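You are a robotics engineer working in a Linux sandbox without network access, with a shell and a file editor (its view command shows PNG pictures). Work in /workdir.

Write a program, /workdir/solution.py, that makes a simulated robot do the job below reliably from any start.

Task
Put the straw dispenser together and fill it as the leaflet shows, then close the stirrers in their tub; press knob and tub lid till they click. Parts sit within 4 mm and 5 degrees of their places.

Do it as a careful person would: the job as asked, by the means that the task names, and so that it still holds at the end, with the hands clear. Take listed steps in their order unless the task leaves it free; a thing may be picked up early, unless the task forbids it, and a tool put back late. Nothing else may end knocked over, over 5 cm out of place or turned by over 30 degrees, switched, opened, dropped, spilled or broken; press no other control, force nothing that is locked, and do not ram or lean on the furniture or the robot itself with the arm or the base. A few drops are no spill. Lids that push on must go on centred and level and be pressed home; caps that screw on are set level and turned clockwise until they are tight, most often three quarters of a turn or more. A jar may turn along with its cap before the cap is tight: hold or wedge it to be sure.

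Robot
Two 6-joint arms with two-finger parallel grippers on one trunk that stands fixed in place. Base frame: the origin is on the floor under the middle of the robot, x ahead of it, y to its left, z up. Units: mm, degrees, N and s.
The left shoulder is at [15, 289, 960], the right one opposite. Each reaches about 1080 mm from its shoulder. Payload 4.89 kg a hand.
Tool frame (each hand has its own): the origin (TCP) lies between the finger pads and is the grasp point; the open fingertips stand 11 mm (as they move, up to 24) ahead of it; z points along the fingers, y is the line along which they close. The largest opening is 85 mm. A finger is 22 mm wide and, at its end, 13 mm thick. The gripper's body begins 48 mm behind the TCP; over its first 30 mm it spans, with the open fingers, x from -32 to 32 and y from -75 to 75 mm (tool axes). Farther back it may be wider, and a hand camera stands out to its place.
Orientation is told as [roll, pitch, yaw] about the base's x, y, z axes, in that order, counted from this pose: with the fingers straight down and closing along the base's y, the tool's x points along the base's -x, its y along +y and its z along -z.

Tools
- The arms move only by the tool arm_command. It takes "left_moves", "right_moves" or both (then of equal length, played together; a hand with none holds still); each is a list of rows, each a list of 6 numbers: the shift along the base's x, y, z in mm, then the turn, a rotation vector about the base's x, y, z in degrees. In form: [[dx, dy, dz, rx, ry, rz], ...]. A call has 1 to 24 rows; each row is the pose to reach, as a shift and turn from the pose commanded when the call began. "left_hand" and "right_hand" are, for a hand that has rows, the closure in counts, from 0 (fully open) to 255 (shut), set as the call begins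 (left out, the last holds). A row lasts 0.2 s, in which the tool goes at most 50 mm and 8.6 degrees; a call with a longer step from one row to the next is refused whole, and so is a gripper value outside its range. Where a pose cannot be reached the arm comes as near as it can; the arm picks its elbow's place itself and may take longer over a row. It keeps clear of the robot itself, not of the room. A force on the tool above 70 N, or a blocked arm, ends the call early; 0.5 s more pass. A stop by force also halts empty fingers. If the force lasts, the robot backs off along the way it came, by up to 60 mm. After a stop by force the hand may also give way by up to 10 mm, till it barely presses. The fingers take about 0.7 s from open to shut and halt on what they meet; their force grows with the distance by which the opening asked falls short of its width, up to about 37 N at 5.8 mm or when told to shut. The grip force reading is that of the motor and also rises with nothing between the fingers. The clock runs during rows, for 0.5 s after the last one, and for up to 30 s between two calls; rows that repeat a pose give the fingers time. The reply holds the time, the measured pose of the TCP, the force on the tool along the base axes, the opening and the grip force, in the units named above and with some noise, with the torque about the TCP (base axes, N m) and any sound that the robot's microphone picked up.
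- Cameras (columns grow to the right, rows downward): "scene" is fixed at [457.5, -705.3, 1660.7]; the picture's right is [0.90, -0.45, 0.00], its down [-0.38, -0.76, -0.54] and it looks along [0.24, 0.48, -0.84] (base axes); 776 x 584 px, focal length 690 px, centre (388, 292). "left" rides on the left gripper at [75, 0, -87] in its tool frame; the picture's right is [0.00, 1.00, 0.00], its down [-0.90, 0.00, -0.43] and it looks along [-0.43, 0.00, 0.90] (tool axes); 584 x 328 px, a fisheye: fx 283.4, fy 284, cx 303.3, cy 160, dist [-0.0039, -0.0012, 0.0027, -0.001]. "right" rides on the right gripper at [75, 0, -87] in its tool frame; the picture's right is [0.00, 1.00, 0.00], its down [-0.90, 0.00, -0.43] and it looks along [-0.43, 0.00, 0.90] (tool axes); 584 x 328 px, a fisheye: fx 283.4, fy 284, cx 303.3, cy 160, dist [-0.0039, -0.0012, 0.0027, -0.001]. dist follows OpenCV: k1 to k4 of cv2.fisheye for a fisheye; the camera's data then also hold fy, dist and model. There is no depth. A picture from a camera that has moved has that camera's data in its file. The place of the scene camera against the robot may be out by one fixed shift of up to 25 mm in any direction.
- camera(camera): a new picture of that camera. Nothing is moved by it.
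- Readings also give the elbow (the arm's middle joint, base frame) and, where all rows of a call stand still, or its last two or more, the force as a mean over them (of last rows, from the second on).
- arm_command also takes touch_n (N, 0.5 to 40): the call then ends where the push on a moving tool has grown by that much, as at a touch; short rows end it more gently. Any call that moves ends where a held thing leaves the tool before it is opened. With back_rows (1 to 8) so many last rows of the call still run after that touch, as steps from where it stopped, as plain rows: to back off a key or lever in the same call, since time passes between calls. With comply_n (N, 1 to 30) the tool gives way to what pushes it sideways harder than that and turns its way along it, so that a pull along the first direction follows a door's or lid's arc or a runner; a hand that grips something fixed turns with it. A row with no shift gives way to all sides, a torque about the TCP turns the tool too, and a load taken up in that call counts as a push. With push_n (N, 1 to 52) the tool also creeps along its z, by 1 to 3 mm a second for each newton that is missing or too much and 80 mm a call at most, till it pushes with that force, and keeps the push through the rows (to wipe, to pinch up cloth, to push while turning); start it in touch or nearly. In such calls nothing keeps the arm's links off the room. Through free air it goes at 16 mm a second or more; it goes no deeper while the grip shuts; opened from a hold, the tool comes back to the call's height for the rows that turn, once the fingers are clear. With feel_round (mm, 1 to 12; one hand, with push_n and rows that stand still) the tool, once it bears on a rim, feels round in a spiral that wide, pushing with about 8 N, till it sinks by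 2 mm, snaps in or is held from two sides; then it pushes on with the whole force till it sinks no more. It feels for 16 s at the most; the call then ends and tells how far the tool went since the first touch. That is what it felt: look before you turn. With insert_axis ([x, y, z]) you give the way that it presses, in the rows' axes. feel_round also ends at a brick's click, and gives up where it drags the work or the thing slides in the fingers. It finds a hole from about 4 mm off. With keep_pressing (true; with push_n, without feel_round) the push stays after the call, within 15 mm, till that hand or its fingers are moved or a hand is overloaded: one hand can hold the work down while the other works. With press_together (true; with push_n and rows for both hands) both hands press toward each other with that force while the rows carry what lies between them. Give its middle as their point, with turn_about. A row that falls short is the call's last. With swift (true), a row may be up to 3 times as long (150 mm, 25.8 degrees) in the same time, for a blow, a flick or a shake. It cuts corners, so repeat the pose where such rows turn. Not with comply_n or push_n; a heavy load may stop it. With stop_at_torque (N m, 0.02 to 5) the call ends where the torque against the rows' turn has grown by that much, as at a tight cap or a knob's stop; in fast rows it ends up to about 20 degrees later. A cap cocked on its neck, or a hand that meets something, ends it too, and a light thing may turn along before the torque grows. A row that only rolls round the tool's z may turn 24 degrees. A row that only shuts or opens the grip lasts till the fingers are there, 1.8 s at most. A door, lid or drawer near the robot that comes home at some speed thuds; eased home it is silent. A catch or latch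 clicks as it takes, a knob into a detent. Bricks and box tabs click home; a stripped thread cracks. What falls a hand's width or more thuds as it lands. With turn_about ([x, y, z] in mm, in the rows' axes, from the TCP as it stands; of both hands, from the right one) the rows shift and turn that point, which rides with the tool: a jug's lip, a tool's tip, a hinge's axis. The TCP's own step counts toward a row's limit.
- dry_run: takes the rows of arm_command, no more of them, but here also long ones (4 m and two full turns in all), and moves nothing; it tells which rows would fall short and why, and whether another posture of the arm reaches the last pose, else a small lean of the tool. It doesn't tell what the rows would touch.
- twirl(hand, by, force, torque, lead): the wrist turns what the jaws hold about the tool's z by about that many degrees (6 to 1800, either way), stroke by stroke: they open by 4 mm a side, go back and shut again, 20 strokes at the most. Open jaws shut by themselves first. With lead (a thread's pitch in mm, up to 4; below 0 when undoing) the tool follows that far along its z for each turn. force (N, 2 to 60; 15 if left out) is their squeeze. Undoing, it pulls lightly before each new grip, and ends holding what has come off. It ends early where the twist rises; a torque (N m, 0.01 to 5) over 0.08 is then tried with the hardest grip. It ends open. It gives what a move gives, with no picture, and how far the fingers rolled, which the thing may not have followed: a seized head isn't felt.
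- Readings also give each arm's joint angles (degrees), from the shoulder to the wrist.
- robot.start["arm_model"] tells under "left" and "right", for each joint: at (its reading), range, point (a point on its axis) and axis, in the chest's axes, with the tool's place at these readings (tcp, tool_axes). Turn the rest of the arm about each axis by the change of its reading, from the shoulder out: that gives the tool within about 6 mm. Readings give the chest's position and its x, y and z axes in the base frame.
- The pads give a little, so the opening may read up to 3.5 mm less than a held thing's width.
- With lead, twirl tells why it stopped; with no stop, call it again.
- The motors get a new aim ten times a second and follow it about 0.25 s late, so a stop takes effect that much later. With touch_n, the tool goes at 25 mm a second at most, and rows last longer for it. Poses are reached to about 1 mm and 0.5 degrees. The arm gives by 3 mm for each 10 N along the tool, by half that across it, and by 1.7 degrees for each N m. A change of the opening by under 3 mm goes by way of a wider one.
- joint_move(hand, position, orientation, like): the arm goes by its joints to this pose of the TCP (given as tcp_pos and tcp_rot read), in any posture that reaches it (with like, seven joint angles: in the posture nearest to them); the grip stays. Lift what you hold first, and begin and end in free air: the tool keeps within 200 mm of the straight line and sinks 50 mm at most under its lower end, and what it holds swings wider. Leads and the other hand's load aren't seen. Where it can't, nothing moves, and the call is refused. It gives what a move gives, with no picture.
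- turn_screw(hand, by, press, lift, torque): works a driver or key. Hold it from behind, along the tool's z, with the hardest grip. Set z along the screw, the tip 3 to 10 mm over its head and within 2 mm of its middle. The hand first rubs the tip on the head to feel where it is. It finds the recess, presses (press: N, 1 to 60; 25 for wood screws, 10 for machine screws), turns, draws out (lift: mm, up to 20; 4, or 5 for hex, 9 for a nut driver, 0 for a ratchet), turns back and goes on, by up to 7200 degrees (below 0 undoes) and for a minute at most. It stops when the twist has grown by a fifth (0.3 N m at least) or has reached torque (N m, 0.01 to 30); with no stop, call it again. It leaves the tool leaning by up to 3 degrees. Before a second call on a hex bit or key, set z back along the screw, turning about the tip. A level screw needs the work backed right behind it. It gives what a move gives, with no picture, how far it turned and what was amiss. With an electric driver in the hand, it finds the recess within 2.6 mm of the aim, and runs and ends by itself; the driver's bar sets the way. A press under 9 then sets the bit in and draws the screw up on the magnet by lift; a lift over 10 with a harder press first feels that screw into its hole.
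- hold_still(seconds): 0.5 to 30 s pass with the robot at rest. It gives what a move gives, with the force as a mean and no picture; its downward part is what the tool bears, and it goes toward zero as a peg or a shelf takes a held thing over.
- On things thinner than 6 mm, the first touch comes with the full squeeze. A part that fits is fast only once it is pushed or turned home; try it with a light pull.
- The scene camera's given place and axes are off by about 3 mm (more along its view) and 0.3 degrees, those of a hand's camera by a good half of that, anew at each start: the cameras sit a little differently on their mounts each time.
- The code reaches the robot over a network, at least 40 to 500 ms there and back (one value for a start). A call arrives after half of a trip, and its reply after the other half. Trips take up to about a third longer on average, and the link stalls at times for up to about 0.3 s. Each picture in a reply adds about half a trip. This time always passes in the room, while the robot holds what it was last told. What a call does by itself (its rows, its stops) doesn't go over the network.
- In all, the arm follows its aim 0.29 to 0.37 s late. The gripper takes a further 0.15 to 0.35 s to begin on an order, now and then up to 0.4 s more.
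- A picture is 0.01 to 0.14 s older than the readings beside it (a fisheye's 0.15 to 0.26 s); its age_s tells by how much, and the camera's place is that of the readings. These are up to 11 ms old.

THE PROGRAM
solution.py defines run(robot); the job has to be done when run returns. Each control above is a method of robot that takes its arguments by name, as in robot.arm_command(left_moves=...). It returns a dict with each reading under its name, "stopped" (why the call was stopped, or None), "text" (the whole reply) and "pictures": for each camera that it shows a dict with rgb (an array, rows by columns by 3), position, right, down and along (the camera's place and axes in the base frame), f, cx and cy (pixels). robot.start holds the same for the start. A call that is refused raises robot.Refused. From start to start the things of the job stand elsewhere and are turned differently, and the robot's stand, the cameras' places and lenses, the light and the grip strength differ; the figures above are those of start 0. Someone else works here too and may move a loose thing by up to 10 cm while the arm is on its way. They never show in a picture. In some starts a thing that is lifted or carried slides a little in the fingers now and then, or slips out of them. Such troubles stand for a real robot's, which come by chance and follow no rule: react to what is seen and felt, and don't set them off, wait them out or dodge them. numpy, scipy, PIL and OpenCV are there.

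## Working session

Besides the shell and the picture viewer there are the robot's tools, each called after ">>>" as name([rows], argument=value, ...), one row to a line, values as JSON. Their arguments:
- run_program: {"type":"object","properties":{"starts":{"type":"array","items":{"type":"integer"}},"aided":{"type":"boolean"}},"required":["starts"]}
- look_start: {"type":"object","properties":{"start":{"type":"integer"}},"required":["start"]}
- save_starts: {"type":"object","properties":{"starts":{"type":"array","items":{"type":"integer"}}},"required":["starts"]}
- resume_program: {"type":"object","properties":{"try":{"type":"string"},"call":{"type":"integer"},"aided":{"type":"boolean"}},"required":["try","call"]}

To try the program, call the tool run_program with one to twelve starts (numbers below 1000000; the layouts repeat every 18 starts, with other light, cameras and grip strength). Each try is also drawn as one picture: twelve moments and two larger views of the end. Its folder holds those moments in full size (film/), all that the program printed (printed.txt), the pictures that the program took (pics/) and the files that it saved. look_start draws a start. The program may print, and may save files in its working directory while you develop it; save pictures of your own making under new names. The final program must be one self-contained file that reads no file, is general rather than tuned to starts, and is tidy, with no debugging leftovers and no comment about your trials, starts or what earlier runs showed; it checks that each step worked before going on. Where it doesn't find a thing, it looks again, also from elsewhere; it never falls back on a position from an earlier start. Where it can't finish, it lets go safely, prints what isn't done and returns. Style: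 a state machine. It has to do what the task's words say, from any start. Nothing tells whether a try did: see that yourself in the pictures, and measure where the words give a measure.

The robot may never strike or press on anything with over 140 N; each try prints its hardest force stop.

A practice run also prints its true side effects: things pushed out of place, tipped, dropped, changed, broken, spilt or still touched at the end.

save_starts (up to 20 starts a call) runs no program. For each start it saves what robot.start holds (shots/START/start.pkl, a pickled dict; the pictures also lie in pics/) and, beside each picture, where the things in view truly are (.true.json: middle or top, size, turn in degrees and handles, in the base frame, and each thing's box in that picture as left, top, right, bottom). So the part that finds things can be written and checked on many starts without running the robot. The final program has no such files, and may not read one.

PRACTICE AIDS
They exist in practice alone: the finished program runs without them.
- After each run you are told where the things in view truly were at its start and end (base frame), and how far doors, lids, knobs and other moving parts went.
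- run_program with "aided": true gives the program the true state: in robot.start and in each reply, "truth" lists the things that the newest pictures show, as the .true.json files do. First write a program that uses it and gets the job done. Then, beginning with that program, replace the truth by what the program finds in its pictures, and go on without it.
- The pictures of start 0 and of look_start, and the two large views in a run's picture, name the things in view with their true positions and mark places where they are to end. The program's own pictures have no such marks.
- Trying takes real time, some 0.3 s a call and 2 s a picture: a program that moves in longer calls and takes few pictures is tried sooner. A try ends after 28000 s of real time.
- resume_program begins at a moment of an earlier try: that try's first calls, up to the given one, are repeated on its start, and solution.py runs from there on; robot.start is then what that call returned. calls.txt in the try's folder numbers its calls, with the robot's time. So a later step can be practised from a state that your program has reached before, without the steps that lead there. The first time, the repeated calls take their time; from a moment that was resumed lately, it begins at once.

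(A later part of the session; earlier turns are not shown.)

```bash
cd /workdir; cat src/70_job.py
```

```text
# ---------------------------------------------------------------- the job, as a state machine

LOOKOUTS = {"right": [(520, -130, 0), (720, -130, 0), (800, -380, 20), (740, -380, 0), (520, -380, 0)],
            "left": [(520, 30, 0), (720, 30, 0), (800, 280, 20), (740, 280, 0), (520, 280, 0)]}
BENCH = (430, 1020, -680, 560)
KITS = [[STRAWS, ["roller"], ["knob"], ["trough"]], [["cover"], ["tub"], ["bundle"], ["lid"], ["window"]]]
CASE_PLAY = (1, 1, 0, 0, 0, 0.3)
CAMERA_PLAY = (1, 1, 1, 0.1, 0.1, 0.1)
CASE_WEIGHT = 13.0
GIVE = 0.35                 # of the arm, in mm for each N
LID_TOP, LID_PRESS = 12 * Z, 35
NUDGES = [(0, 0), (1, 0), (0, 1), (0, -1), (-1, 0)]
PATIENCE = 16               # troubles with one part before giving up
SURVEYS = 6                 # and looks over the whole table for it


def around(T, reach, further=0):
    return T[0, 3] - reach, T[0, 3] + reach + further, T[1, 3] - reach, T[1, 3] + reach


class Astray(Trouble):
    """A thing is not where it was thought to be."""


class Caught(Trouble):
    """A part did not go home; the next attempt aims a little differently."""


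class Misheld(Trouble):
    """A part cannot be set in as it now sits in the fingers."""


FAULTS = (Trouble, ArithmeticError, LookupError, TypeError, ValueError, cv2.error)      # a fit can break down, too


class Job:
    """Each state does one step, checks it and returns the next state. Trouble leads to recover."""

    def __init__(self, robot):
        self.cell = Cell(robot)
        self.todo = list(ORDER)
        self.arm = self.cell.arms["right"]
        self.plan = Plan(np.inf)
        self.homes = {}             # where things stood at the first look
        self.station = None         # where the case is being moved to
        self.views = []             # close pictures of the part in turn
        self.watched = False        # whether the other hand stands by with its camera
        self.way_out = []           # poses that lead the hand back into free air
        self.surveyed = False       # whether the table is believed to be as last seen
        self.retake = False         # whether the load is to be set down and taken anew
        self.calibrated = set()
        self.troubles = collections.Counter()
        self.catches = collections.Counter()
        self.surveys = collections.Counter()
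        self.away = 1               # along the case, away from the end of a long part that caught last

    def run(self):
        state = self.survey
        while state:
            try:
                state = state()
            except FAULTS as trouble:
                print(f"{self.name}, {state.__name__}: {trouble}")
                self.surveyed &= not isinstance(trouble, Astray)
                self.troubles[self.name] += 1
                self.catches[self.name] += isinstance(trouble, Caught)
                self.retake = isinstance(trouble, Misheld) or self.troubles[self.name] % 5 == 0
                state = self.recover if self.troubles[self.name] < PATIENCE else self.give_up

    @property
    def name(self):
        return self.todo[0] if self.todo else "end"

    @property
    def part(self):
        return RESCUES[self.name] if self.plan.then else part_of(self.name)

    @property
    def shape(self):
        return self.cell.shape(self.name)

    @property
    def base(self):
        """The frame in which the seat of the part in turn is given."""
        return self.station if self.name == "case" else self.cell.poses["case"]

    @property
    def latched(self):
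        return bool(self.todo) and self.part.clicks and self.cell.clicked

    def aim(self, back=0.0, offset=np.eye(4)):
        """The tool pose that has the held part at its seat (back=0) or at its entry (back=1), or offset from there."""
        a, b = self.part.nudge * np.array(NUDGES[self.catches[self.name] % len(NUDGES)])
        nudge = shift(0, b, a) if self.part.entry[0] else shift(self.away * a, min(b, 1), 0)
        return self.base @ shift(*back * self.part.entry) @ nudge @ self.part.seat @ offset @ self.arm.grasp

    def holding(self):
        return self.part.fills(self.arm.opening)

    # ------------------------------------------------------------ finding

    def note(self, names, views, region, before, yaws=None):
        """Find things that look alike: in their region, or else anywhere on the bench and perhaps toppled.
        What is not in turn and shows nowhere clearly is taken to be where it was a moment ago."""
        cell, names, best = self.cell, [name for name in names if name not in self.cell.fitted], []
        hints = [before[name] for name in names if name in before]
        for where in (region, BENCH) if names else ():
            shape, count = cell.shape(names[0]), len(names)
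            fits = find(shape, views, where, cell.blockers(*names), count + 3, yaws, hints, where is BENCH)[:count]
            if len(fits) == count and (not best or fits[-1].share > best[-1].share + 0.05):
                best = fits
            if best and best[-1].share > (0.7 if shape.radius < 150 else 0.45):
                break
        can_wait = len(hints) == len(names) and self.name not in names
        if best and best[-1].share > (0.55 if can_wait else 0.4):
            cell.poses.update(zip(names, sorted((fit.pose for fit in best), key=lambda T: T[0, 3])))
        elif not can_wait:
            raise Astray(f"the {names[0].split()[0]} is not to be seen")

    def survey(self):
        """Look over the whole table, from other places each time, and closer where a part was last seen."""
        cell, views, aside = self.cell, [], 35 * self.surveys[self.name] % 90
        self.surveys[self.name] += 1
        if self.surveys[self.name] > SURVEYS:
            return self.give_up
        for side, lookouts in LOOKOUTS.items():
            arm = cell.arms[side]
            cell.park(cell.other(arm))
            for x, y, tilt in lookouts:
                cell.travel(arm, shift(x - aside, y + aside, 1080) @ turn(y=-tilt) @ DOWN, 85)
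                views.append(arm.look())
        if self.name in cell.poses:
            x, y = cell.poses[self.name][:2, 3]
            for spot in ((x - 50, y - 40, TABLE), (x + 50, y, TABLE), (x - 30, y + 60, TABLE)):
                views.append(cell.view(self.arm, np.array(spot), 0, 240))
        before, cell.poses = cell.poses, {}
        try:
            self.note(BOARDS, views, BENCH, before)
            for name, T in zip(BOARDS, sorted((cell.poses[name] for name in BOARDS), key=lambda T: T[1, 3])):
                cell.poses[name] = T if T[0, 0] > 0 else T @ turn(z=180)
            middle = (cell.poses[BOARDS[0]] + cell.poses[BOARDS[1]]) / 2
            self.note(["case"], views, around(middle, 230), before)
            self.note(["leaflet"], views, around(shift(x=290) @ middle, 170), before, range(-10, 11))
            for board, kit in zip(BOARDS, KITS):
                for names in kit:
                    self.note(names, views, around(cell.poses[board], 230, 60), before)
        finally:
            cell.poses = before | cell.poses
        self.homes, self.surveyed = self.homes or dict(cell.poses), True
        return self.arrange

    def confirm(self, name, views, fit, hiders=()):
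        """Take over a fit at a thing's known place, unless it is poor or a place near by suits the views better."""
        cell, shape = self.cell, self.cell.shape(name)
        for other in find(shape, views, around(fit.pose, 125), cell.blockers(name) + list(hiders), 2)[:1]:
            if other.share > max(fit.share + 0.1, 0.5) and gap_between(other.pose, fit.pose, shape) > 6:
                cell.poses[name] = other.pose
                raise Astray(f"the {name} has moved")
        if fit.share < 0.4:
            raise Astray(f"the {name} is not where it was")
        cell.poses[name] = fit.pose

    def gauge(self, arm):
        """Measure the case from close by, and with it how this hand's camera sits on its mount."""
        cell, shape, case = self.cell, self.cell.shape("case"), self.cell.poses["case"]
        views = [cell.view(arm, place(case, np.array([x, 0, 70.0])), heading(case) + yaw, 130)
                 for x, yaw in ((-90, 90), (40, 90), (-30, 0))]
        self.confirm("case", views, refine(shape, case, views, shape.play, cell.blockers("case"), ROUGH))
        cell.poses["case"] = refine(shape, cell.poses["case"], views, shape.play, cell.blockers("case"), PATIENT,
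                                    calibrate=arm.side not in self.calibrated).pose
        self.calibrated.add(arm.side)

    def case_views(self, view, hiders=()):
        """Measure the case in the hand's own view and in the other hand's, and make both agree about it."""
        cell, shape = self.cell, self.cell.shape("case")
        views = [view] + ([cell.other(self.arm).look()] if self.watched else [])
        blockers = cell.blockers("case") + list(hiders)
        self.confirm("case", views, refine(shape, cell.poses["case"], views, CASE_PLAY, blockers, ROUGH), hiders)
        case = cell.poses["case"]
        fits = [refine(shape, case, [view], CAMERA_PLAY, blockers, pivot=inv(case) @ view.frame) for view in views]
        return [view.displaced(case @ inv(fit.pose)) for view, fit in zip(views, fits)]

    # ------------------------------------------------------------ one part after the other

    def arrange(self):
        """Move the case first if a hand could not get at every seat."""
        self.todo = [name for name in self.todo if name != "case"]
        upright = [name for name in self.todo if not shape_of(name).toppled(self.cell.poses[name])]
        self.station = best_station(self.cell, upright) if "cover" in self.todo else None
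        if self.station is not None:
            self.todo.insert(0, "case")
        return self.choose

    def choose(self):
        if not self.todo:
            return self.finish
        self.plan = plan(self.cell, self.name, self.base, self.cell.fitted if self.name == "case" else ())
        if self.plan.side is None and self.name in RESCUES:
            self.plan = plan_handover(self.cell, self.name)
        if self.plan.side is None and self.name != "case":
            self.plan = plan_home(self.cell, self.name, self.homes[self.name])
        if self.plan.side is None:
            raise Astray("no hand can take it to its seat")
        self.arm = self.cell.arms[self.plan.side]
        for arm in (self.cell.other(self.arm), self.arm):
            if arm.side not in self.calibrated:
                self.gauge(arm)
                return self.choose
        return self.locate

    def locate(self):
        cell, T = self.cell, self.cell.poses[self.name]
        top = place(T, self.shape.middle * (1 if self.shape.toppled(T) else np.array([1, 1, 1.7])))
        self.views = [cell.view(self.arm, top, heading(T) + 90, 110, aside) for aside in (-30, 30)]
        fit = refine_either_way(self.shape, T, self.views, cell.blockers(self.name), ROUGH)
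        self.confirm(self.name, self.views, fit)
        side = self.arm.side
        self.choose()
        return self.pick if self.arm.side == side else self.locate

    def pick(self):
        cell, arm, part, T, hold = self.cell, self.arm, self.part, self.plan.pose, self.plan.hold
        cell.travel(arm, T @ hold @ APPROACH, self.plan.opening)
        view, blockers, play = arm.look(), cell.blockers(self.name), self.shape.play_at(T)
        if refine(self.shape, T, [view], play / 4, blockers, ROUGH).share < 0.35:
            raise Astray("it is not where it was")
        T = refine(self.shape, T, self.views + [view], play, blockers).pose
        arm.settle(T @ hold @ APPROACH)
        self.way_out = [arm.aim]
        if (self.sidle(T) if part is RESCUES["window"] else arm.feel(T @ hold, 6)) > 2:
            cell.snags.append(T @ hold)
            raise Astray("the fingers met something on the way down")
        arm.grip(part.width - part.squeeze)
        if not self.holding():
            raise Astray(f"the fingers closed to {arm.opening:.1f} mm")
        off = (inv(T @ hold) @ arm.tool)[:3, 3]
        arm.load, arm.grasp = self.name, hold @ shift(off[0], 0, off[2])
        del cell.poses[self.name]
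        self.way_out = []
        arm.follow([raised(arm.aim, 18 if self.name == "case" else 35)], 8, rest=2)
        if self.name == "case" and arm.force[2] > -CASE_WEIGHT / 2:
            raise Misheld("it has not come off the table")
        return self.hand_over if self.plan.then else self.carry if self.plan.home is None else self.put_back

    def sidle(self, T):
        """A lying window all but fills the open fingers: one goes down beside its bar and nudges it, and only then
        the other swings down past its far edge. Returns by how much the first one was held up."""
        arm, start, down = self.arm, T @ SIDLE @ self.plan.hold, T[:3, 1]
        arm.follow([shift(*-20 * down) @ start], 10)
        short = arm.feel(shift(*8 * down) @ start, 3, 2) - 10
        arm.feel(shift(*-7 * unit(T[:3, 2] * [1, 1, 0])) @ arm.aim, 5, 2)
        tip = arm.aim @ inv(self.plan.hold) @ shift(0, -3, 84)
        arm.send(paced([arm.aim, tip @ turn(x=12) @ inv(tip) @ arm.aim], 2, 1.5), touch_n=3)
        arm.feel(shift(*5 * down) @ arm.aim, 3, 1)
        return short

    def hand_over(self):
        """Hold the part out, and take it the usual way with the other hand."""
        cell, giver, taker, then = self.cell, self.arm, self.cell.other(self.arm), self.plan.then
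        part, first = part_of(self.name), self.plan
        cell.park(taker)
        cell.travel(giver, then.pose @ giver.grasp)
        cell.travel(taker, then.pose @ then.hold @ RETREAT, then.opening)
        taker.feel(then.pose @ then.hold, 4)
        taker.grip(part.width - part.squeeze)
        if not part.fills(taker.opening):
            taker.grip(then.opening)
            taker.follow([taker.aim @ RETREAT], 10)
            raise Misheld("the other hand has missed it")
        giver.load, taker.load, taker.grasp = None, self.name, inv(then.pose) @ taker.aim
        self.arm, self.plan, self.watched = taker, then._replace(pose=first.pose), False
        giver.grip(first.opening)
        giver.follow([giver.aim @ RETREAT], 10)
        return self.carry

    def carry(self):
        if apart(self.arm.aim, self.aim(back=1))[0] > 10:
            self.cell.park(self.cell.other(self.arm))
            self.watched = False
            self.cell.travel(self.arm, self.aim(back=1))
        if not self.holding():
            raise Astray("it has left the fingers")
        return self.insert if self.name == "case" else self.align

    def align(self):
        """Measure the case, and how the part sits in the fingers."""
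        cell, arm = self.cell, self.arm
        view = arm.look()
        self.watched = self.watched or cell.stand_by(arm, view, [self.aim(back=0.5), self.aim()])
        views = self.case_views(view, moved(arm.held, self.shape.solids))
        fits = []
        for swing in (0, -14, 14, -27, 27, -40, 40):
            grasp = arm.grasp @ turn(y=swing)
            fits.append(track(self.shape, arm.tool @ inv(grasp), views, GRIP_PLAY, GRIP_LEEWAY, cell.blockers(), grasp))
            if fits[0].share > 0.5:
                break
        fit = max(fits, key=lambda fit: fit.share + 0.1 * (fit is fits[0]))
        if fit.share < 0.3:
            raise Trouble("it is not to be seen in the fingers")
        pitch = step_between(arm.held, fit.pose)[3:] @ self.base[:3, 1]
        self.away = np.sign(pitch) if abs(pitch) > 1.5 else self.away
        arm.grasp = inv(fit.pose) @ arm.tool
        if max(apart(arm.grasp, self.plan.hold)) > 5:
            cost, drop = seating(self.part, arm.side, arm.grasp, self.base, cell.solids() + ROOM)
            if cost == np.inf:
                raise Misheld("it has slid too far in the fingers")
            self.plan = self.plan._replace(drop=drop)
        arm.settle(self.aim(back=1))
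        return self.thread if self.part.dip else self.insert

    def thread(self):
        """Dip one end of a long part in and feel for the side there; only then bring the other end in."""
        arm, dip = self.arm, self.part.dip
        self.way_out = [self.aim(back=1)]
        start, end = (self.aim(offset=shift(x, 0, dip.height) @ turn(y=dip.pitch)) for x in (-dip.reach, dip.reach + 1))
        arm.follow([raised(start, 14), start], 4)
        arm.feel(end, 2.5, 0.5)
        touched_at = np.clip((inv(self.base) @ arm.held)[0, 3], 0.5 - dip.reach, dip.reach)
        arm.grasp = shift(touched_at - dip.play) @ arm.grasp
        arm.follow([self.aim(offset=shift(z=dip.height) @ turn(y=dip.pitch))], 2)
        if arm.feel(self.aim(offset=shift(z=dip.height - 14)), dip.force, 1.5) > 3:
            raise Caught("it caught on the way in")
        return self.insert

    def insert(self):
        arm, part = self.arm, self.part
        self.way_out = [self.aim(back=1)]
        beyond = 0 if self.plan.drop or self.name in STRAWS else 2 + GIVE * part.push
        goal = raised(self.aim(back=-beyond / norm(part.entry)), self.plan.drop)
        short = arm.feel(goal, part.push) - beyond
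        if self.latched:
            return self.release
        if not self.holding():
            raise Astray("it has left the fingers")
        if short > 3 and self.name != "case":
            raise Caught(f"it caught {short:.1f} mm short of its seat")
        if self.name == "knob":
            raise Caught("it did not click")
        return self.release

    def release(self):
        arm = self.arm
        self.let_go(self.part.width + self.part.loosen)
        if self.name == "trough":
            front = -self.base[:3, 1]
            way = 11 + (self.base @ self.part.seat @ arm.grasp - arm.tool)[:3, 3] @ front
            arm.feel(shift(*way * front) @ arm.aim, 2.5, 1)
            arm.follow([shift(*-4 * front) @ arm.aim], 5)
        self.withdraw()
        return self.tick_off if self.latched else self.press if self.name == "lid" else self.check

    def press(self):
        """Push the lid home with the shut fingertips."""
        arm, top = self.arm, place(self.base @ self.part.seat, LID_TOP)
        above = shift(*(top - arm.aim[:3, 3]) * [1, 1, 0]) @ arm.aim
        arm.follow([above], 10, width=0, rest=4)
        self.way_out = [above]
        arm.feel(raised(above, top[2] + fingertip(0) - 2 - GIVE * LID_PRESS - above[2, 3]), LID_PRESS)
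        arm.follow([above], 8)
        self.way_out = []
        arm.grip(self.part.opening)
        if not self.latched:
            raise Caught("it did not click")
        return self.tick_off

    def let_go(self, opening):
        arm = self.arm
        if arm.force[2] > 4:
            arm.follow([arm.tool @ shift(z=-0.5)], 5)
        arm.grip(opening)
        self.cell.poses[arm.load], arm.load, self.way_out = arm.held, None, [arm.aim @ APPROACH]

    def withdraw(self):
        self.arm.follow([self.arm.aim @ APPROACH], 10, rest=2)
        self.way_out = []

    def check(self):
        """See that the part lies at its place; if it is seen elsewhere, it is taken up again."""
        cell, arm, name, part = self.cell, self.arm, self.name, self.part
        if name == "case":
            cell.poses[name] = shift(*cell.poses[name][:2, 3], TABLE) @ turn(z=heading(cell.poses[name]))
            self.todo.pop(0)
            self.gauge(arm)
            return self.choose
        views = self.case_views(arm.look())
        rest, freedom, blockers = cell.poses["case"] @ part.rest, self.shape.play > 0, cell.blockers(name, *STRAWS)
        for yaw in (None, 90, 0):
            if yaw is not None:
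                views.append(cell.view(arm, place(rest, self.shape.middle * [1, 1, 2]), heading(rest) + yaw, 150))
            fit = track(self.shape, rest, views, 0.3 * part.slack * freedom, part.slack * freedom, blockers)
            seated = np.all(np.abs(step_between(np.eye(4), inv(rest) @ fit.pose)) < part.slack)
            if seated and fit.share > 0.3:
                return self.tick_off
        cell.poses[name] = fit.pose
        if fit.share > 0.45:
            raise Trouble("it does not lie at its place")
        raise Astray("it is not to be seen at its place")

    def tick_off(self):
        del self.cell.poses[self.name]
        self.cell.fitted[self.name], self.cell.clicked = self.part.rest, False
        self.todo.pop(0)
        return self.choose

    # ------------------------------------------------------------ trouble and the end

    def back_out(self):
        """Bring the hand back into free air, open unless it holds the part."""
        arm = self.arm
        if arm.load and not self.holding():
            self.cell.poses[arm.load], arm.load, self.surveyed = self.plan.pose, None, False
        if self.way_out:
            if not arm.load:
                arm.grip(max(self.plan.opening, arm.opening))
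            way, self.way_out = self.way_out, []
            arm.follow(way, 8, rest=2)

    def over_seat(self):
        """Whether the load would fall on to its seat if it left the fingers."""
        if self.arm.load in (None, "case", "knob") or self.plan.then:
            return False
        return norm((self.arm.aim - self.aim())[:2, 3]) < 25

    def recover(self):
        cell, arm = self.cell, self.arm
        over_seat = self.over_seat()
        self.back_out()
        if self.latched:
            return self.insert if arm.load else self.tick_off
        if over_seat and not arm.load:
            cell.poses[self.name], self.surveyed = self.base @ self.part.rest, True
            return self.choose if self.part.clicks else self.check
        if not arm.load:
            return self.choose if self.surveyed or not self.todo else self.survey
        if self.retake or self.plan.then or self.plan.home is not None:
            return self.put_back
        if not self.surveyed and arm.load != "case":
            self.watched = False
            self.gauge(cell.other(arm))
            cell.park(cell.other(arm))
            self.surveyed = True
        return self.carry

    def put_back(self):
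        """Set the load down where it was taken up or where it belongs, to take it anew."""
        cell, arm = self.cell, self.arm
        spot = self.plan.pose if self.plan.home is None else self.plan.home
        T = spot @ arm.grasp
        cell.park(cell.other(arm))
        self.watched = False
        cell.travel(arm, raised(T, 18 if arm.load == "case" else 35))
        self.way_out = [arm.aim]
        arm.feel(raised(T, -4), 4)
        self.let_go(self.plan.opening)
        self.withdraw()
        cell.poses[self.name] = spot
        return self.choose if self.surveyed else self.survey

    def put_down(self):
        """Lower the load on to whatever is under it."""
        self.arm.feel(raised(self.arm.aim, TABLE - self.arm.aim[2, 3]), 4)
        self.let_go(self.part.opening)
        self.withdraw()

    def clear_table(self):
        for arm in (self.cell.other(self.arm), self.arm):
            self.cell.park(arm)

    def finish(self):
        self.clear_table()
        print("The dispenser is put together and filled, and the stirrer tub is closed.")

    def give_up(self):
        for step in (self.back_out, self.put_back, self.put_down, self.clear_table):
            try:
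                if self.arm.load or step in (self.back_out, self.clear_table):
                    step()
            except FAULTS as trouble:
                print(f"{step.__name__}: {trouble}")
        print("Not done:", ", ".join(self.todo) or "parking the arms")


def run(robot):
    Job(robot).run()
```

```bash
cd /workdir; cat src/60_parts.py; cat dev/sum.sh dev/tr.sh dev/trace.py
```

```text
# ---------------------------------------------------------------- how the parts are held and where they go

class Part:
    """width, opening: between the fingers while it is held, and while they come down around it.
    holds: (cost, place and attitude of the grip in the part's frame, how far the fingertips reach past it).
    seat: its place in the case's frame. entry: where it comes from. push: the force that tells it has arrived.
    nudge: by how much the aim is varied when it catches. drop: how far above its seat it may be let go.
    rest: where it comes to lie, if not at its seat. slack: how far from there it may be found."""

    def __init__(self, width, opening, holds, seat=None, entry=Z, push=6, nudge=1.5, drop=0, squeeze=12, loosen=14,
                 rest=None, slack=(4, 4, 4, 5, 5, 5), clicks=False, dip=None):
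        self.width, self.opening, self.squeeze, self.loosen, self.dip = width, opening, squeeze, loosen, dip
        self.holds = sorted(((cost, T @ DOWN @ shift(z=depth - fingertip(width))) for cost, T, depth in holds),
                            key=lambda hold: hold[0])
        self.seat, self.entry, self.push, self.nudge, self.drop = seat, np.array(entry, float), push, nudge, drop
        self.rest, self.slack, self.clicks = seat if rest is None else rest, np.array(slack, float), clicks

    def fills(self, opening):
        """Whether fingers that have shut to this opening have it between them."""
        return max(self.width - 4.5, self.width - self.squeeze + 1, 0.35 * self.width) < opening < self.width + 2.5


# How a long part that barely fits is threaded in: its height over its seat and its pitch while one end feels for the
# side of the case, how far it feels, how far from that side it then keeps, and the force that tells of a catch.
Dip = collections.namedtuple("Dip", "height pitch reach play force")


def round_holds(height, depth, leans):
    return [(1.5 * abs(a), shift(z=height) @ turn(z=yaw) @ turn(y=a), depth)
            for yaw in range(0, 360, 30) for a in leans]


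def spare_holds(height, depth, leans):
    """Slanting holds, by which a toppled part is taken up."""
    return [(100 + cost / 2, T, depth) for cost, T, _ in round_holds(height, depth, leans + tuple(-a for a in leans))]


def edge_holds(places, depth, leans):
    """Holds on an edge that runs along x; the hand may lean along it."""
    return [(cost + abs(a), shift(*point) @ turn(z=yaw) @ turn(y=a), depth - 0.1 * abs(a))
            for cost, point, yaws in places for yaw in yaws for a in leans]


BOTH = (0, 180)
RING = shift(-173, 13, 8)
PARTS = {
    "case": Part(4, 26, edge_holds([(0, (-19, 53.8, 124.5), BOTH)], 38, (0, -15, 15)), np.eye(4), (0, 0, 18), push=16,
                 loosen=18),
    "trough": Part(3, 24, edge_holds([(0.3 * abs(abs(x) - 30), (x, -27.5, 12), [180 * (x > 0)])
                                      for x in (-60, -30, 30, 60)]
                                     + [(12, (x, -27.5, 12), BOTH) for x in (-30, 0, 30)], 6, (0, -15, 15, -30, 30)),
                   shift(0, -57, 8) @ turn(x=5) @ shift(y=29), (0, 0, 128), push=5, nudge=1.2, loosen=12,
                   rest=shift(0, -30.5, 8)),
    "roller": Part(30, 39, [(15 - cant + abs(a), shift(-28 * way) @ turn(x=cant) @ turn(z=90 - 90 * way) @ turn(y=a), 6)
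                            for cant in (15, 8, 0) for way in (1, -1) for a in (0, -15, 15)],
                   shift(z=44.5), (0, 0, 101), push=12, nudge=0.4, drop=28, loosen=5, dip=Dip(81.8, 2.5, 2, 0.2, 12)),
    "knob": Part(30, 44, [(a ** 2 / 16 + yaw / 20 + 2 * abs(cant),
                           shift(x) @ turn(x=cant) @ turn(y=a) @ turn(z=yaw), depth)
                          for x, a, depth in ((3, 12, 3.9), (3, 20, 2.4), (3, 50, 3), (-3, -45, 3))
                          for yaw in BOTH for cant in (0, -12, 12, -22, 22)],
                 shift(132, 0, 46), (24, 0, 0), push=8, nudge=1, loosen=8, rest=shift(131.5, 0, 45), clicks=True),
    "window": Part(6, 26, edge_holds([(0, (-25, 0, 77.5), [0]), (0, (25, 0, 77.5), [180])], 18, (0, -15, 15)),
                   shift(0, -17.6, 40.6), (0, 0, 92), push=8, nudge=0.8, loosen=10, dip=Dip(87.2, 3.5, 4, 1.3, 2.2)),
    "straw": Part(10, 19, [(cost + abs(a), shift(-15 * way) @ turn(z=90 - 90 * way) @ turn(y=a), depth - 0.19 * abs(a))
                           for cost, depth in ((0, 5), (10, 3.5)) for way in (1, -1) for a in (0, -12, 12)],
                  shift(0, 18, 104), (0, 0, 38), push=4, squeeze=4, loosen=8, rest=shift(0, 10, 62),
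                  slack=(14, 36, 20, 5, 8, 12)),
    "cover": Part(24, 50, [(cost + 25 * abs(np.cos(np.radians(heading(T)))), T, depth)
                           for cost, T, depth in round_holds(40.5, 9, (0, -15, 15, -25, 25))],
                  shift(0, 13.5, 113.5), (0, 0, 24), nudge=2),
    "tub": Part(50, 72, round_holds(104, 14, (0, -15, 15)) + spare_holds(98, 8, (30, 45, 60, 75)), RING, (0, 0, 42),
                push=5, squeeze=5),
    "bundle": Part(24, 46, round_holds(108, 8, (0, -12, 12)) + spare_holds(102, 2.5, (45, 58)),
                   RING @ shift(z=4), (0, 0, 124), push=4, drop=34, loosen=6, slack=(16, 16, 5, 12, 12, 5)),
    "lid": Part(59, 76, round_holds(6, 3.5, (0,)), RING @ shift(-1, -0.3, 111), (0, 0, 20), push=28, nudge=1,
                clicks=True),
}
# Holds by which a fallen part is taken up as it lies, to be passed to the other hand.
RESCUES = {
    "window": Part(83, 85, [(abs(x), shift(x, 0, 41.5) @ turn(x=90) @ turn(z=yaw), -3)
                            for x in (-60, -40, -20, 20, 40, 60) for yaw in BOTH]),
    "cover": Part(2, 22, [(cost, turn(x=180) @ T, depth) for cost, T, depth in
                          edge_holds([(abs(x), (x, 45, 0), BOTH) for x in (-25, 0, 25)], 10, (0, -15, 15, -30, 30))]),
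}
# From a hold across the window to where one finger is beside its bar.
SIDLE = shift(z=89) @ turn(x=-9) @ shift(z=-84)
MEETING = shift(640, 0, 1030)
STRAWS = ["straw 1", "straw 2", "straw 3", "straw 4"]
ORDER = ["trough", "roller", "knob", "window", *STRAWS, "cover", "tub", "bundle", "lid"]
APPROACH, RETREAT = shift(z=-45), shift(z=-80)


def part_of(name):
    return PARTS[name.split()[0]]


def seating(part, side, hold, case, obstacles):
    """The cost of setting a part in with this hold, and how far above its seat the hand has to let go."""
    seated = case @ part.seat @ hold
    entry = case @ shift(*part.entry) @ part.seat @ hold
    cost = max(strain(side, T) for T in (seated, entry, seated @ APPROACH))
    from_above = part.entry[2] > 0 or joints_for(side, raised(entry, 80)) is not None
    if cost < np.inf and from_above and clearance(side, entry, part.width, obstacles) > 4:
        for drop in range(0, part.drop + 1, 2):
            T = raised(seated, drop)
            room = min(clearance(side, U, part.width + part.loosen, obstacles) for U in (T, T @ APPROACH))
            if room > 1.5:
                return cost + drop + 3 * max(0, 8 - room), drop
    return np.inf, None


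def picking(part, side, T, obstacles, snags):
    """The cost of taking hold of a part with the tool at T, and how far the fingers can open there."""
    cost = max(strain(side, U) for U in (T, T @ APPROACH, raised(T, 30)))
    cost += 200 * sum(norm((U - T)[:3, 3]) < 10 and abs(U[:3, 1] @ T[:3, 1]) > 0.8 for U in snags)
    for narrow, opening in enumerate((part.opening, part.width + 8, part.width + 4.5)) if cost < np.inf else ():
        room = min(clearance(side, U, opening, obstacles) for U in (T, T @ APPROACH))
        if room > 0.8 - 0.5 * narrow:
            return cost + 4 * max(0, 8 - room) + 40 * narrow, opening
        if room < -0.5 * (opening - part.width):
            break
    return np.inf, None


Plan = collections.namedtuple("Plan", "cost side pose hold opening drop home then", defaults=[None] * 7)


def plan(cell, name, case, gone=(), part=None):
    """The easiest way to take a part from where it lies to its seat in a case at the given pose."""
    part, best = part or part_of(name), Plan(np.inf)
    obstacles = cell.solids(name, *gone) + ROOM
    twins, known = shape_of(name).twins(cell.poses[name]), {}
    for (cost, hold), side in itertools.product(part.holds, MIRRORS):
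        if cost >= best.cost:
            break
        takes = []
        for T in twins:
            key = side, ((T @ hold).round(1) + 0).tobytes()
            if key not in known:
                known[key] = picking(part, side, T @ hold, obstacles, cell.snags)
            if cost + known[key][0] < best.cost:
                takes.append((T, *known[key]))
        seat_cost, drop = seating(part, side, hold, case, obstacles) if takes else (np.inf, None)
        for T, pick_cost, opening in takes if seat_cost < np.inf else ():
            roll = abs(joints_for(side, T @ hold)[5] - joints_for(side, case @ part.seat @ hold)[5])
            total = cost + pick_cost + seat_cost + 0.05 * roll + 0.5 * lean(T @ hold @ DOWN) * shape_of(name).toppled(T)
            best = min(best, Plan(total, side, T, hold, opening, drop), key=lambda option: option.cost)
    return best


def plan_home(cell, name, home):
    """The easiest way to lay a stray part back where it was first seen, to take it from there with another hold."""
    part, shape, plans = copy.copy(part_of(name)), shape_of(name), [Plan(np.inf)]
    part.seat, part.entry, part.drop = np.eye(4), 35 * Z, 0
    if shape.toppled(cell.poses[name]) or apart(cell.poses[name], home)[0] > 10:
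        plans += [plan(cell, name, T, part=part)._replace(home=T) for T in (home, home @ turn(z=180))
                  if gap(moved(T, shape.solids), cell.blockers(name)) > 3]
    return min(plans, key=lambda option: option.cost)


def meeting(shape, take, then, obstacles):
    """The easiest pose of a part in mid-air at which both hands can hold it and come and go; None if there is none."""
    def ease(side, T):
        q = joints_for(side, T)
        return np.inf if q is None or T[2, 2] > 0.15 else strain(side, T) + abs(q[4] - 90) / 3

    spins = Rotation.random(1200, random_state=0).as_rotvec(degrees=True)
    poses = [MEETING @ turn(*spin) @ shift(*-shape.middle) for spin in spins]
    ends = np.eye(4), RETREAT
    costs = [sum(ease(way.side, T @ way.hold @ end) for way in (take, then) for end in ends) for T in poses]
    for T in (poses[k] for k in np.argsort(costs) if costs[k] < np.inf):
        giver = moved(T @ take.hold, hand_solids(85)[10:]) + arm_solids(take.side, joints_for(take.side, T @ take.hold))
        room = [clearance(then.side, T @ then.hold @ end, 50, obstacles + giver) for end in ends]
        if min(gap(giver, obstacles), *room) > 25:
            return T
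    return None


def plan_handover(cell, name):
    """A way for one hand to take up a fallen part, and then for the other to take it from there to its seat."""
    part, rescue, shape = part_of(name), RESCUES[name], shape_of(name)
    obstacles, takes, pairs = cell.solids(name) + ROOM, [], []
    stages = [np.eye(4), SIDLE] if name == "window" else [np.eye(4)]
    for (cost, hold), side, T in itertools.product(rescue.holds, MIRRORS, shape.twins(cell.poses[name])):
        ways = [picking(rescue, side, T @ U @ hold, obstacles, cell.snags) for U in stages]
        if all(opening == rescue.opening for _, opening in ways):
            takes.append(Plan(cost + max(ways)[0], side, T, hold, rescue.opening))
    for (cost, hold), side in itertools.product(part.holds, MIRRORS):
        seat_cost, drop = seating(part, side, hold, cell.poses["case"], obstacles)
        hand = moved(hold, hand_solids(part.opening))
        pairs += [(take.cost + cost + seat_cost, take, Plan(cost + seat_cost, side, None, hold, part.opening, drop))
                  for take in takes if take.side != side and seat_cost < np.inf
                  and gap(moved(take.hold, hand_solids(rescue.opening)), hand) > 12]
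    for _, take, then in sorted(pairs, key=lambda pair: pair[0])[:12]:
        T = meeting(shape, take, then, obstacles)
        if T is not None:
            return take._replace(then=then._replace(pose=T))
    return Plan(np.inf)


def effort(cell, names, case):
    """The cost of fitting these parts, one after the other, with the case at the given pose."""
    standing, cell.poses["case"] = cell.poses["case"], case
    total = 0
    for k in reversed(range(len(names))):
        total += plan(cell, names[k], case, names[:k]).cost if total < np.inf else 0
    cell.poses["case"] = standing
    return total


def stations(cell):
    """Free places for the case between the boards, the likeliest first: knob end to the right, ring to the left."""
    right, left = (cell.poses[name][:3, 3] for name in BOARDS)
    bench = shift(*(right + left) / 2) @ turn(z=heading(cell.poses[BOARDS[0]]))
    shape, others, places = SHAPES["case"], cell.solids("case", *cell.fitted), []
    for x, y, yaw in itertools.product(range(-120, 61, 30), range(-100, 101, 10), range(-180, 180, 10)):
        T = bench @ shift(x, y) @ turn(z=yaw) @ shift(*-shape.middle[:2])
        if place(inv(bench) @ T, shape.corners)[:, 0].min() > -185 and gap(moved(T, shape.solids[:2]), others) > 9:
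            turned = apart(T, cell.poses["case"])[1]
            places.append((abs((yaw + 270) % 360 - 180) + 0.5 * turned + 0.2 * abs(x + 60) + 0.3 * abs(y), T))
    chosen = []
    for _, T in sorted(places, key=lambda option: option[0]):
        if all(sum(apart(T, U) * np.array([1, 2.5])) > 45 for U in chosen):
            chosen.append(T)
            yield T


def best_station(cell, names):
    """Where the case should stand for these parts; None if it is well where it is."""
    best, station, tried = effort(cell, names, cell.poses["case"]) - 100, None, 0
    for T in stations(cell) if best > 30 * len(names) else ():
        move = plan(cell, "case", T, cell.fitted)
        cost = move.cost + effort(cell, names, T) if move.cost < np.inf else np.inf
        if cost < best:
            obstacles = cell.solids("case", *cell.fitted) + ROOM
            path = route(move.side, raised(move.pose @ move.hold, 18), raised(T @ move.hold, 18), 2, obstacles,
                         moved(inv(move.hold), SHAPES["case"].solids), TABLE)
            cost += max(U[2, 3] for U in path) - path[-1][2, 3] if path else np.inf
        if cost < best:
            best, station = cost, T
        tried += 1 if cost < np.inf else 0.1
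        if tried > 6 and best < np.inf:
            break
    return station
#!/bin/bash
# sum.sh runs/NNN_*: troubles and timing
for d in "$@"; do echo "--- $d $(grep '^==' $d/trace.txt | tail -1)"; grep -E "^==|TROUBLE|MOVED|Error" $d/trace.txt | awk '/^==/{s=$2" "$3" "$4" "$5;next}{print "   "s": "substr($0,1,150)}'; done
#!/bin/bash
# tr.sh run from-regex count [width]: trace lines, without plain pictures and case fits
awk -v a="$2" '$0~a{p=1} p{print}' /workdir/runs/$1/trace.txt | grep -vE "pic (left|right) *$|@case_views case x2|^    find" | sed -E 's/stopped in row [0-9]+ \((left|right) hand\): the force on the tool changed.*/TOUCH/; s/ cpu[0-9]+//; s/  +/ /g; s/refine(_either_way)?@//; s/ merit -?[0-9]+//; s/-0\.0/0/g; s/ watched True obs/ obs/' | uniq -f3 | head -$3 | cut -c1-${4:-130}


# ---- development tracing (not part of the final program)
import pickle, os, sys, time, traceback, warnings
warnings.filterwarnings("ignore","Gimbal")
np.set_printoptions(precision=1, suppress=True, linewidth=200)
LOG=open('trace.txt','w',buffering=1)
def log(*a): print(*a,file=LOG)
def fmt(T):
    e=Rotation.from_matrix(T[:3,:3]).as_euler('xyz',degrees=True); return '[%.1f %.1f %.1f|%.1f %.1f %.1f]'%(*T[:3,3],*e)
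KNOWN=('tcp_pos','tcp_rot','ft_force','wrist_torque','opening:','finger_force','joint angles','elbow','chest','joints allow','mean','truth')
TRUE={'case':'case','trough':'trough','roller':'grooved','knob':'knob','window':'window','straw':'jumbo','cover':'cover','tub':'stirrer tub','bundle':'bundle','lid':'tub lid'}
class Spy:
    def __init__(s,robot): s.robot=robot; s.start=robot.start; s.n=0; s.Refused=robot.Refused; s.job=None; s.shots={}; s.last={}
    def __getattr__(s,name):
        def f(**k):
            s.n+=1; r=getattr(s.robot,name)(**k); j=s.job; cell=j.cell
            if name=='camera':
                a=cell.arms[k['camera']]; p=dict(r['pictures'][k['camera']]); png=cv2.imencode('.png',p.pop('rgb'))[1]
                s.shots[s.n]=dict(pic=p,png=png,side=a.side,tool=a.tool,opening=a.opening,truth=r.get('truth'),mount=a.lens.mount.copy(),white=a.lens.white,poses=dict(cell.poses),fitted=dict(cell.fitted),grasp=a.grasp,load=a.load,name=j.name,state=s.state)
                o=''; a=j.arm
                for t in r.get('truth') or []:
                    c=np.array(t['centre'])
                    if TRUE.get(j.name.split()[0],'#') in t['name'] and 'board' not in t['name']:
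                        if a.load and norm(c-a.tool[:3,3])<120: o+=f" T-inhand {place(inv(a.held),c)} yaw {t['yaw']-heading(a.held):.0f} tilt {t['tilt']}"
                        elif s.state=='check' and 'case' in cell.poses and norm(c-cell.poses['case'][:3,3])<260: o+=f" T-case {place(inv(cell.poses['case']),c)} yaw {t['yaw']-heading(cell.poses['case']):.0f} tilt {t['tilt']}"
                        elif j.name in cell.poses and norm(c-cell.poses[j.name][:3,3])<150 and 'jumbo' not in t['name']: o+=f" T-lying {place(inv(cell.poses[j.name]),c)} yaw {t['yaw']-heading(cell.poses[j.name]):.0f} tilt {t['tilt']}"
                    if 'jumbo' not in t['name']:
                        if t['name'] in s.last and norm(c-s.last[t['name']])>6 and TRUE.get(j.name.split()[0],'#') not in t['name']: o+=f" MOVED {t['name']} {c-s.last[t['name']]}"
                        s.last[t['name']]=c
                log(f"  {s.n} pic {k['camera']}",o)
            else:
                h='left' if 'left_moves' in k else 'right' if 'right_moves' in k else k.get('hand',j.arm.side)
                ex=[l[:90] for l in r['text'].split('\n') if l and not any(w in l for w in KNOWN) and not l.startswith('t:')]
                old=cell.readings; cell.readings=r; a=cell.arms[h]; C=cell.poses.get('case',np.eye(4))
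                if ex or 'touch_n' in k or s.state not in('survey','locate','choose'):
                    log(f"  {s.n} t{r['t']:.0f} {h[0]}{len(k.get(h+'_moves',[]))}{'T' if 'touch_n' in k else ''}",fmt(inv(C)@a.held) if a.load else fmt(inv(C)@a.tool@DOWN),f"F{C[:3,:3].T@np.array(r[h+'_ft_force'])} M{(C[:3,:3].T@np.array(r[h+'_wrist_torque'])*100).round().astype(int)} o{r[h+'_opening']} g{r[h+'_finger_force']}",*ex)
                cell.readings=old
            return r
        return f
_SH={id(v.outline):k for k,v in SHAPES.items()}
def _traced(fn):
    def g(shape,guess,views,*a,**k):
        f=fn(shape,guess,views,*a,**k); who=sys._getframe(1).f_code.co_name
        if who not in('track','find','refine_either_way','g','<listcomp>') and not (who=='case_views' and len(views)==1 and 'pivot' in k and max(np.abs(step_between(guess,f.pose)[:3]))<1.5): log(f'    {fn.__name__}@{who} {_SH.get(id(shape.outline))} x{len(views)} d{fmt(inv(guess)@f.pose)} share {f.share:.2f} merit {f.merit:.0f}')
        return f
    return g
refine=_traced(refine); refine_either_way=_traced(refine_either_way)
_track=track
def track(shape,guess,*a,**k):
    f=_track(shape,guess,*a,**k)
    if sys._getframe(1).f_code.co_name!='align': log('    tracked',fmt(inv(guess)@f.pose),round(f.share,2))
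    return f
_find=find
def find(shape,views,*a,**k):
    F=_find(shape,views,*a,**k)
    if sys._getframe(1).f_code.co_name!='confirm' or shape.outline is not case_outline: log(f'    find {_SH.get(id(shape.outline))}',*[f'{fmt(f.pose)}{f.share:.2f}' for f in F[:4 if shape.outline is straw_outline else 2]])
    return F
def _state(name):
    fn=getattr(Job,name)
    def g(self):
        spy=self.cell.robot; outer='run' in(sys._getframe(1).f_code.co_name,sys._getframe(2).f_code.co_name if sys._getframe(1).f_code.co_name=='_stop' else 0)
        if outer:
            spy.state=name; log(f'== {name} {self.name} n{spy.n} t{self.cell.readings["t"]:.0f} cpu{time.process_time():.0f}')
            if name in('choose','recover','carry'):
                self.cell.robot=None; pickle.dump((spy.n,name,{k:v for k,v in vars(self).items() if k not in('cell','arm','views','plan')},tuple(self.plan._replace(then=self.plan.then and tuple(self.plan.then))),self.arm.side,self.cell.poses,self.cell.fitted,{s:(a.aim,a.load,a.grasp,vars(a.lens),a.open_view and {k:v for k,v in vars(a.open_view).items() if k not in('image','lens','free')}|{'free':cv2.imencode('.png',a.open_view.free.astype(np.uint8))[1]}) for s,a in self.cell.arms.items()}),open(f'state_{spy.n}.pkl','wb')); self.cell.robot=spy
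        g0=self.arm.grasp
        try: r=fn(self)
        except Trouble as t: log('!! TROUBLE',t); raise
        if name=='align': log('    slid',fmt(inv(self.arm.grasp)@g0),'watched',self.watched,'obs',fmt(inv(self.cell.poses['case'])@self.cell.other(self.arm).tool@DOWN))
        if name=='choose' and self.plan.side: log('    plan',self.plan.side,round(self.plan.cost),fmt(self.plan.hold@DOWN),self.plan.drop,'HOME' if self.plan.home is not None else '',self.plan.then and 'THEN '+fmt(self.plan.then.pose)+fmt(self.plan.then.hold@DOWN) or '')
        return r
    g.__name__=name; setattr(Job,name,g)
for _n in 'survey arrange choose locate pick carry align insert release check recover finish give_up'.split()+[n for n in('press','thread','put_back','hand_over','tick_off') if hasattr(Job,n)]: _state(_n)
def run(robot):
    spy=Spy(robot); job=Job(spy); spy.job=job; spy.state=''
    try:
        if robot.start['t']>0:
            n,name,D,pl,side,job.cell.poses,job.cell.fitted,A=pickle.load(open(open('/workdir/dev/resume.txt').read().strip(),'rb'))
            spy.n=n; vars(job).update(D); job.plan=Plan(*pl); job.plan=job.plan._replace(then=job.plan.then and Plan(*job.plan.then)); job.arm=job.cell.arms[side]
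            for s,a in job.cell.arms.items(): a.aim,a.load,a.grasp,L,W=A[s]; vars(a.lens).update(L); a.open_view=View.__new__(View); vars(a.open_view).update(W,lens=a.lens,free=cv2.imdecode(W['free'],0).astype(np.float32))
            for b in BOARDS: job.cell.poses[b]=job.cell.poses[b]@turn(z=180*(job.cell.poses[b][0,0]<0))
            if not job.homes:
                import glob; d=os.path.dirname(open('/workdir/dev/resume.txt').read().strip()); job.homes=pickle.load(open(min(glob.glob(d+'/state_*'),key=lambda f:int(f.split('_')[-1][:-4])),'rb'))[5]
            first=[getattr(job,name)]; survey=job.survey
            def start():
                del job.survey; return first[0]
            job.survey=start
        job.run()
    except Exception: log(traceback.format_exc()); raise
    finally: pickle.dump(spy.shots,open('shots.pkl','wb'))
```

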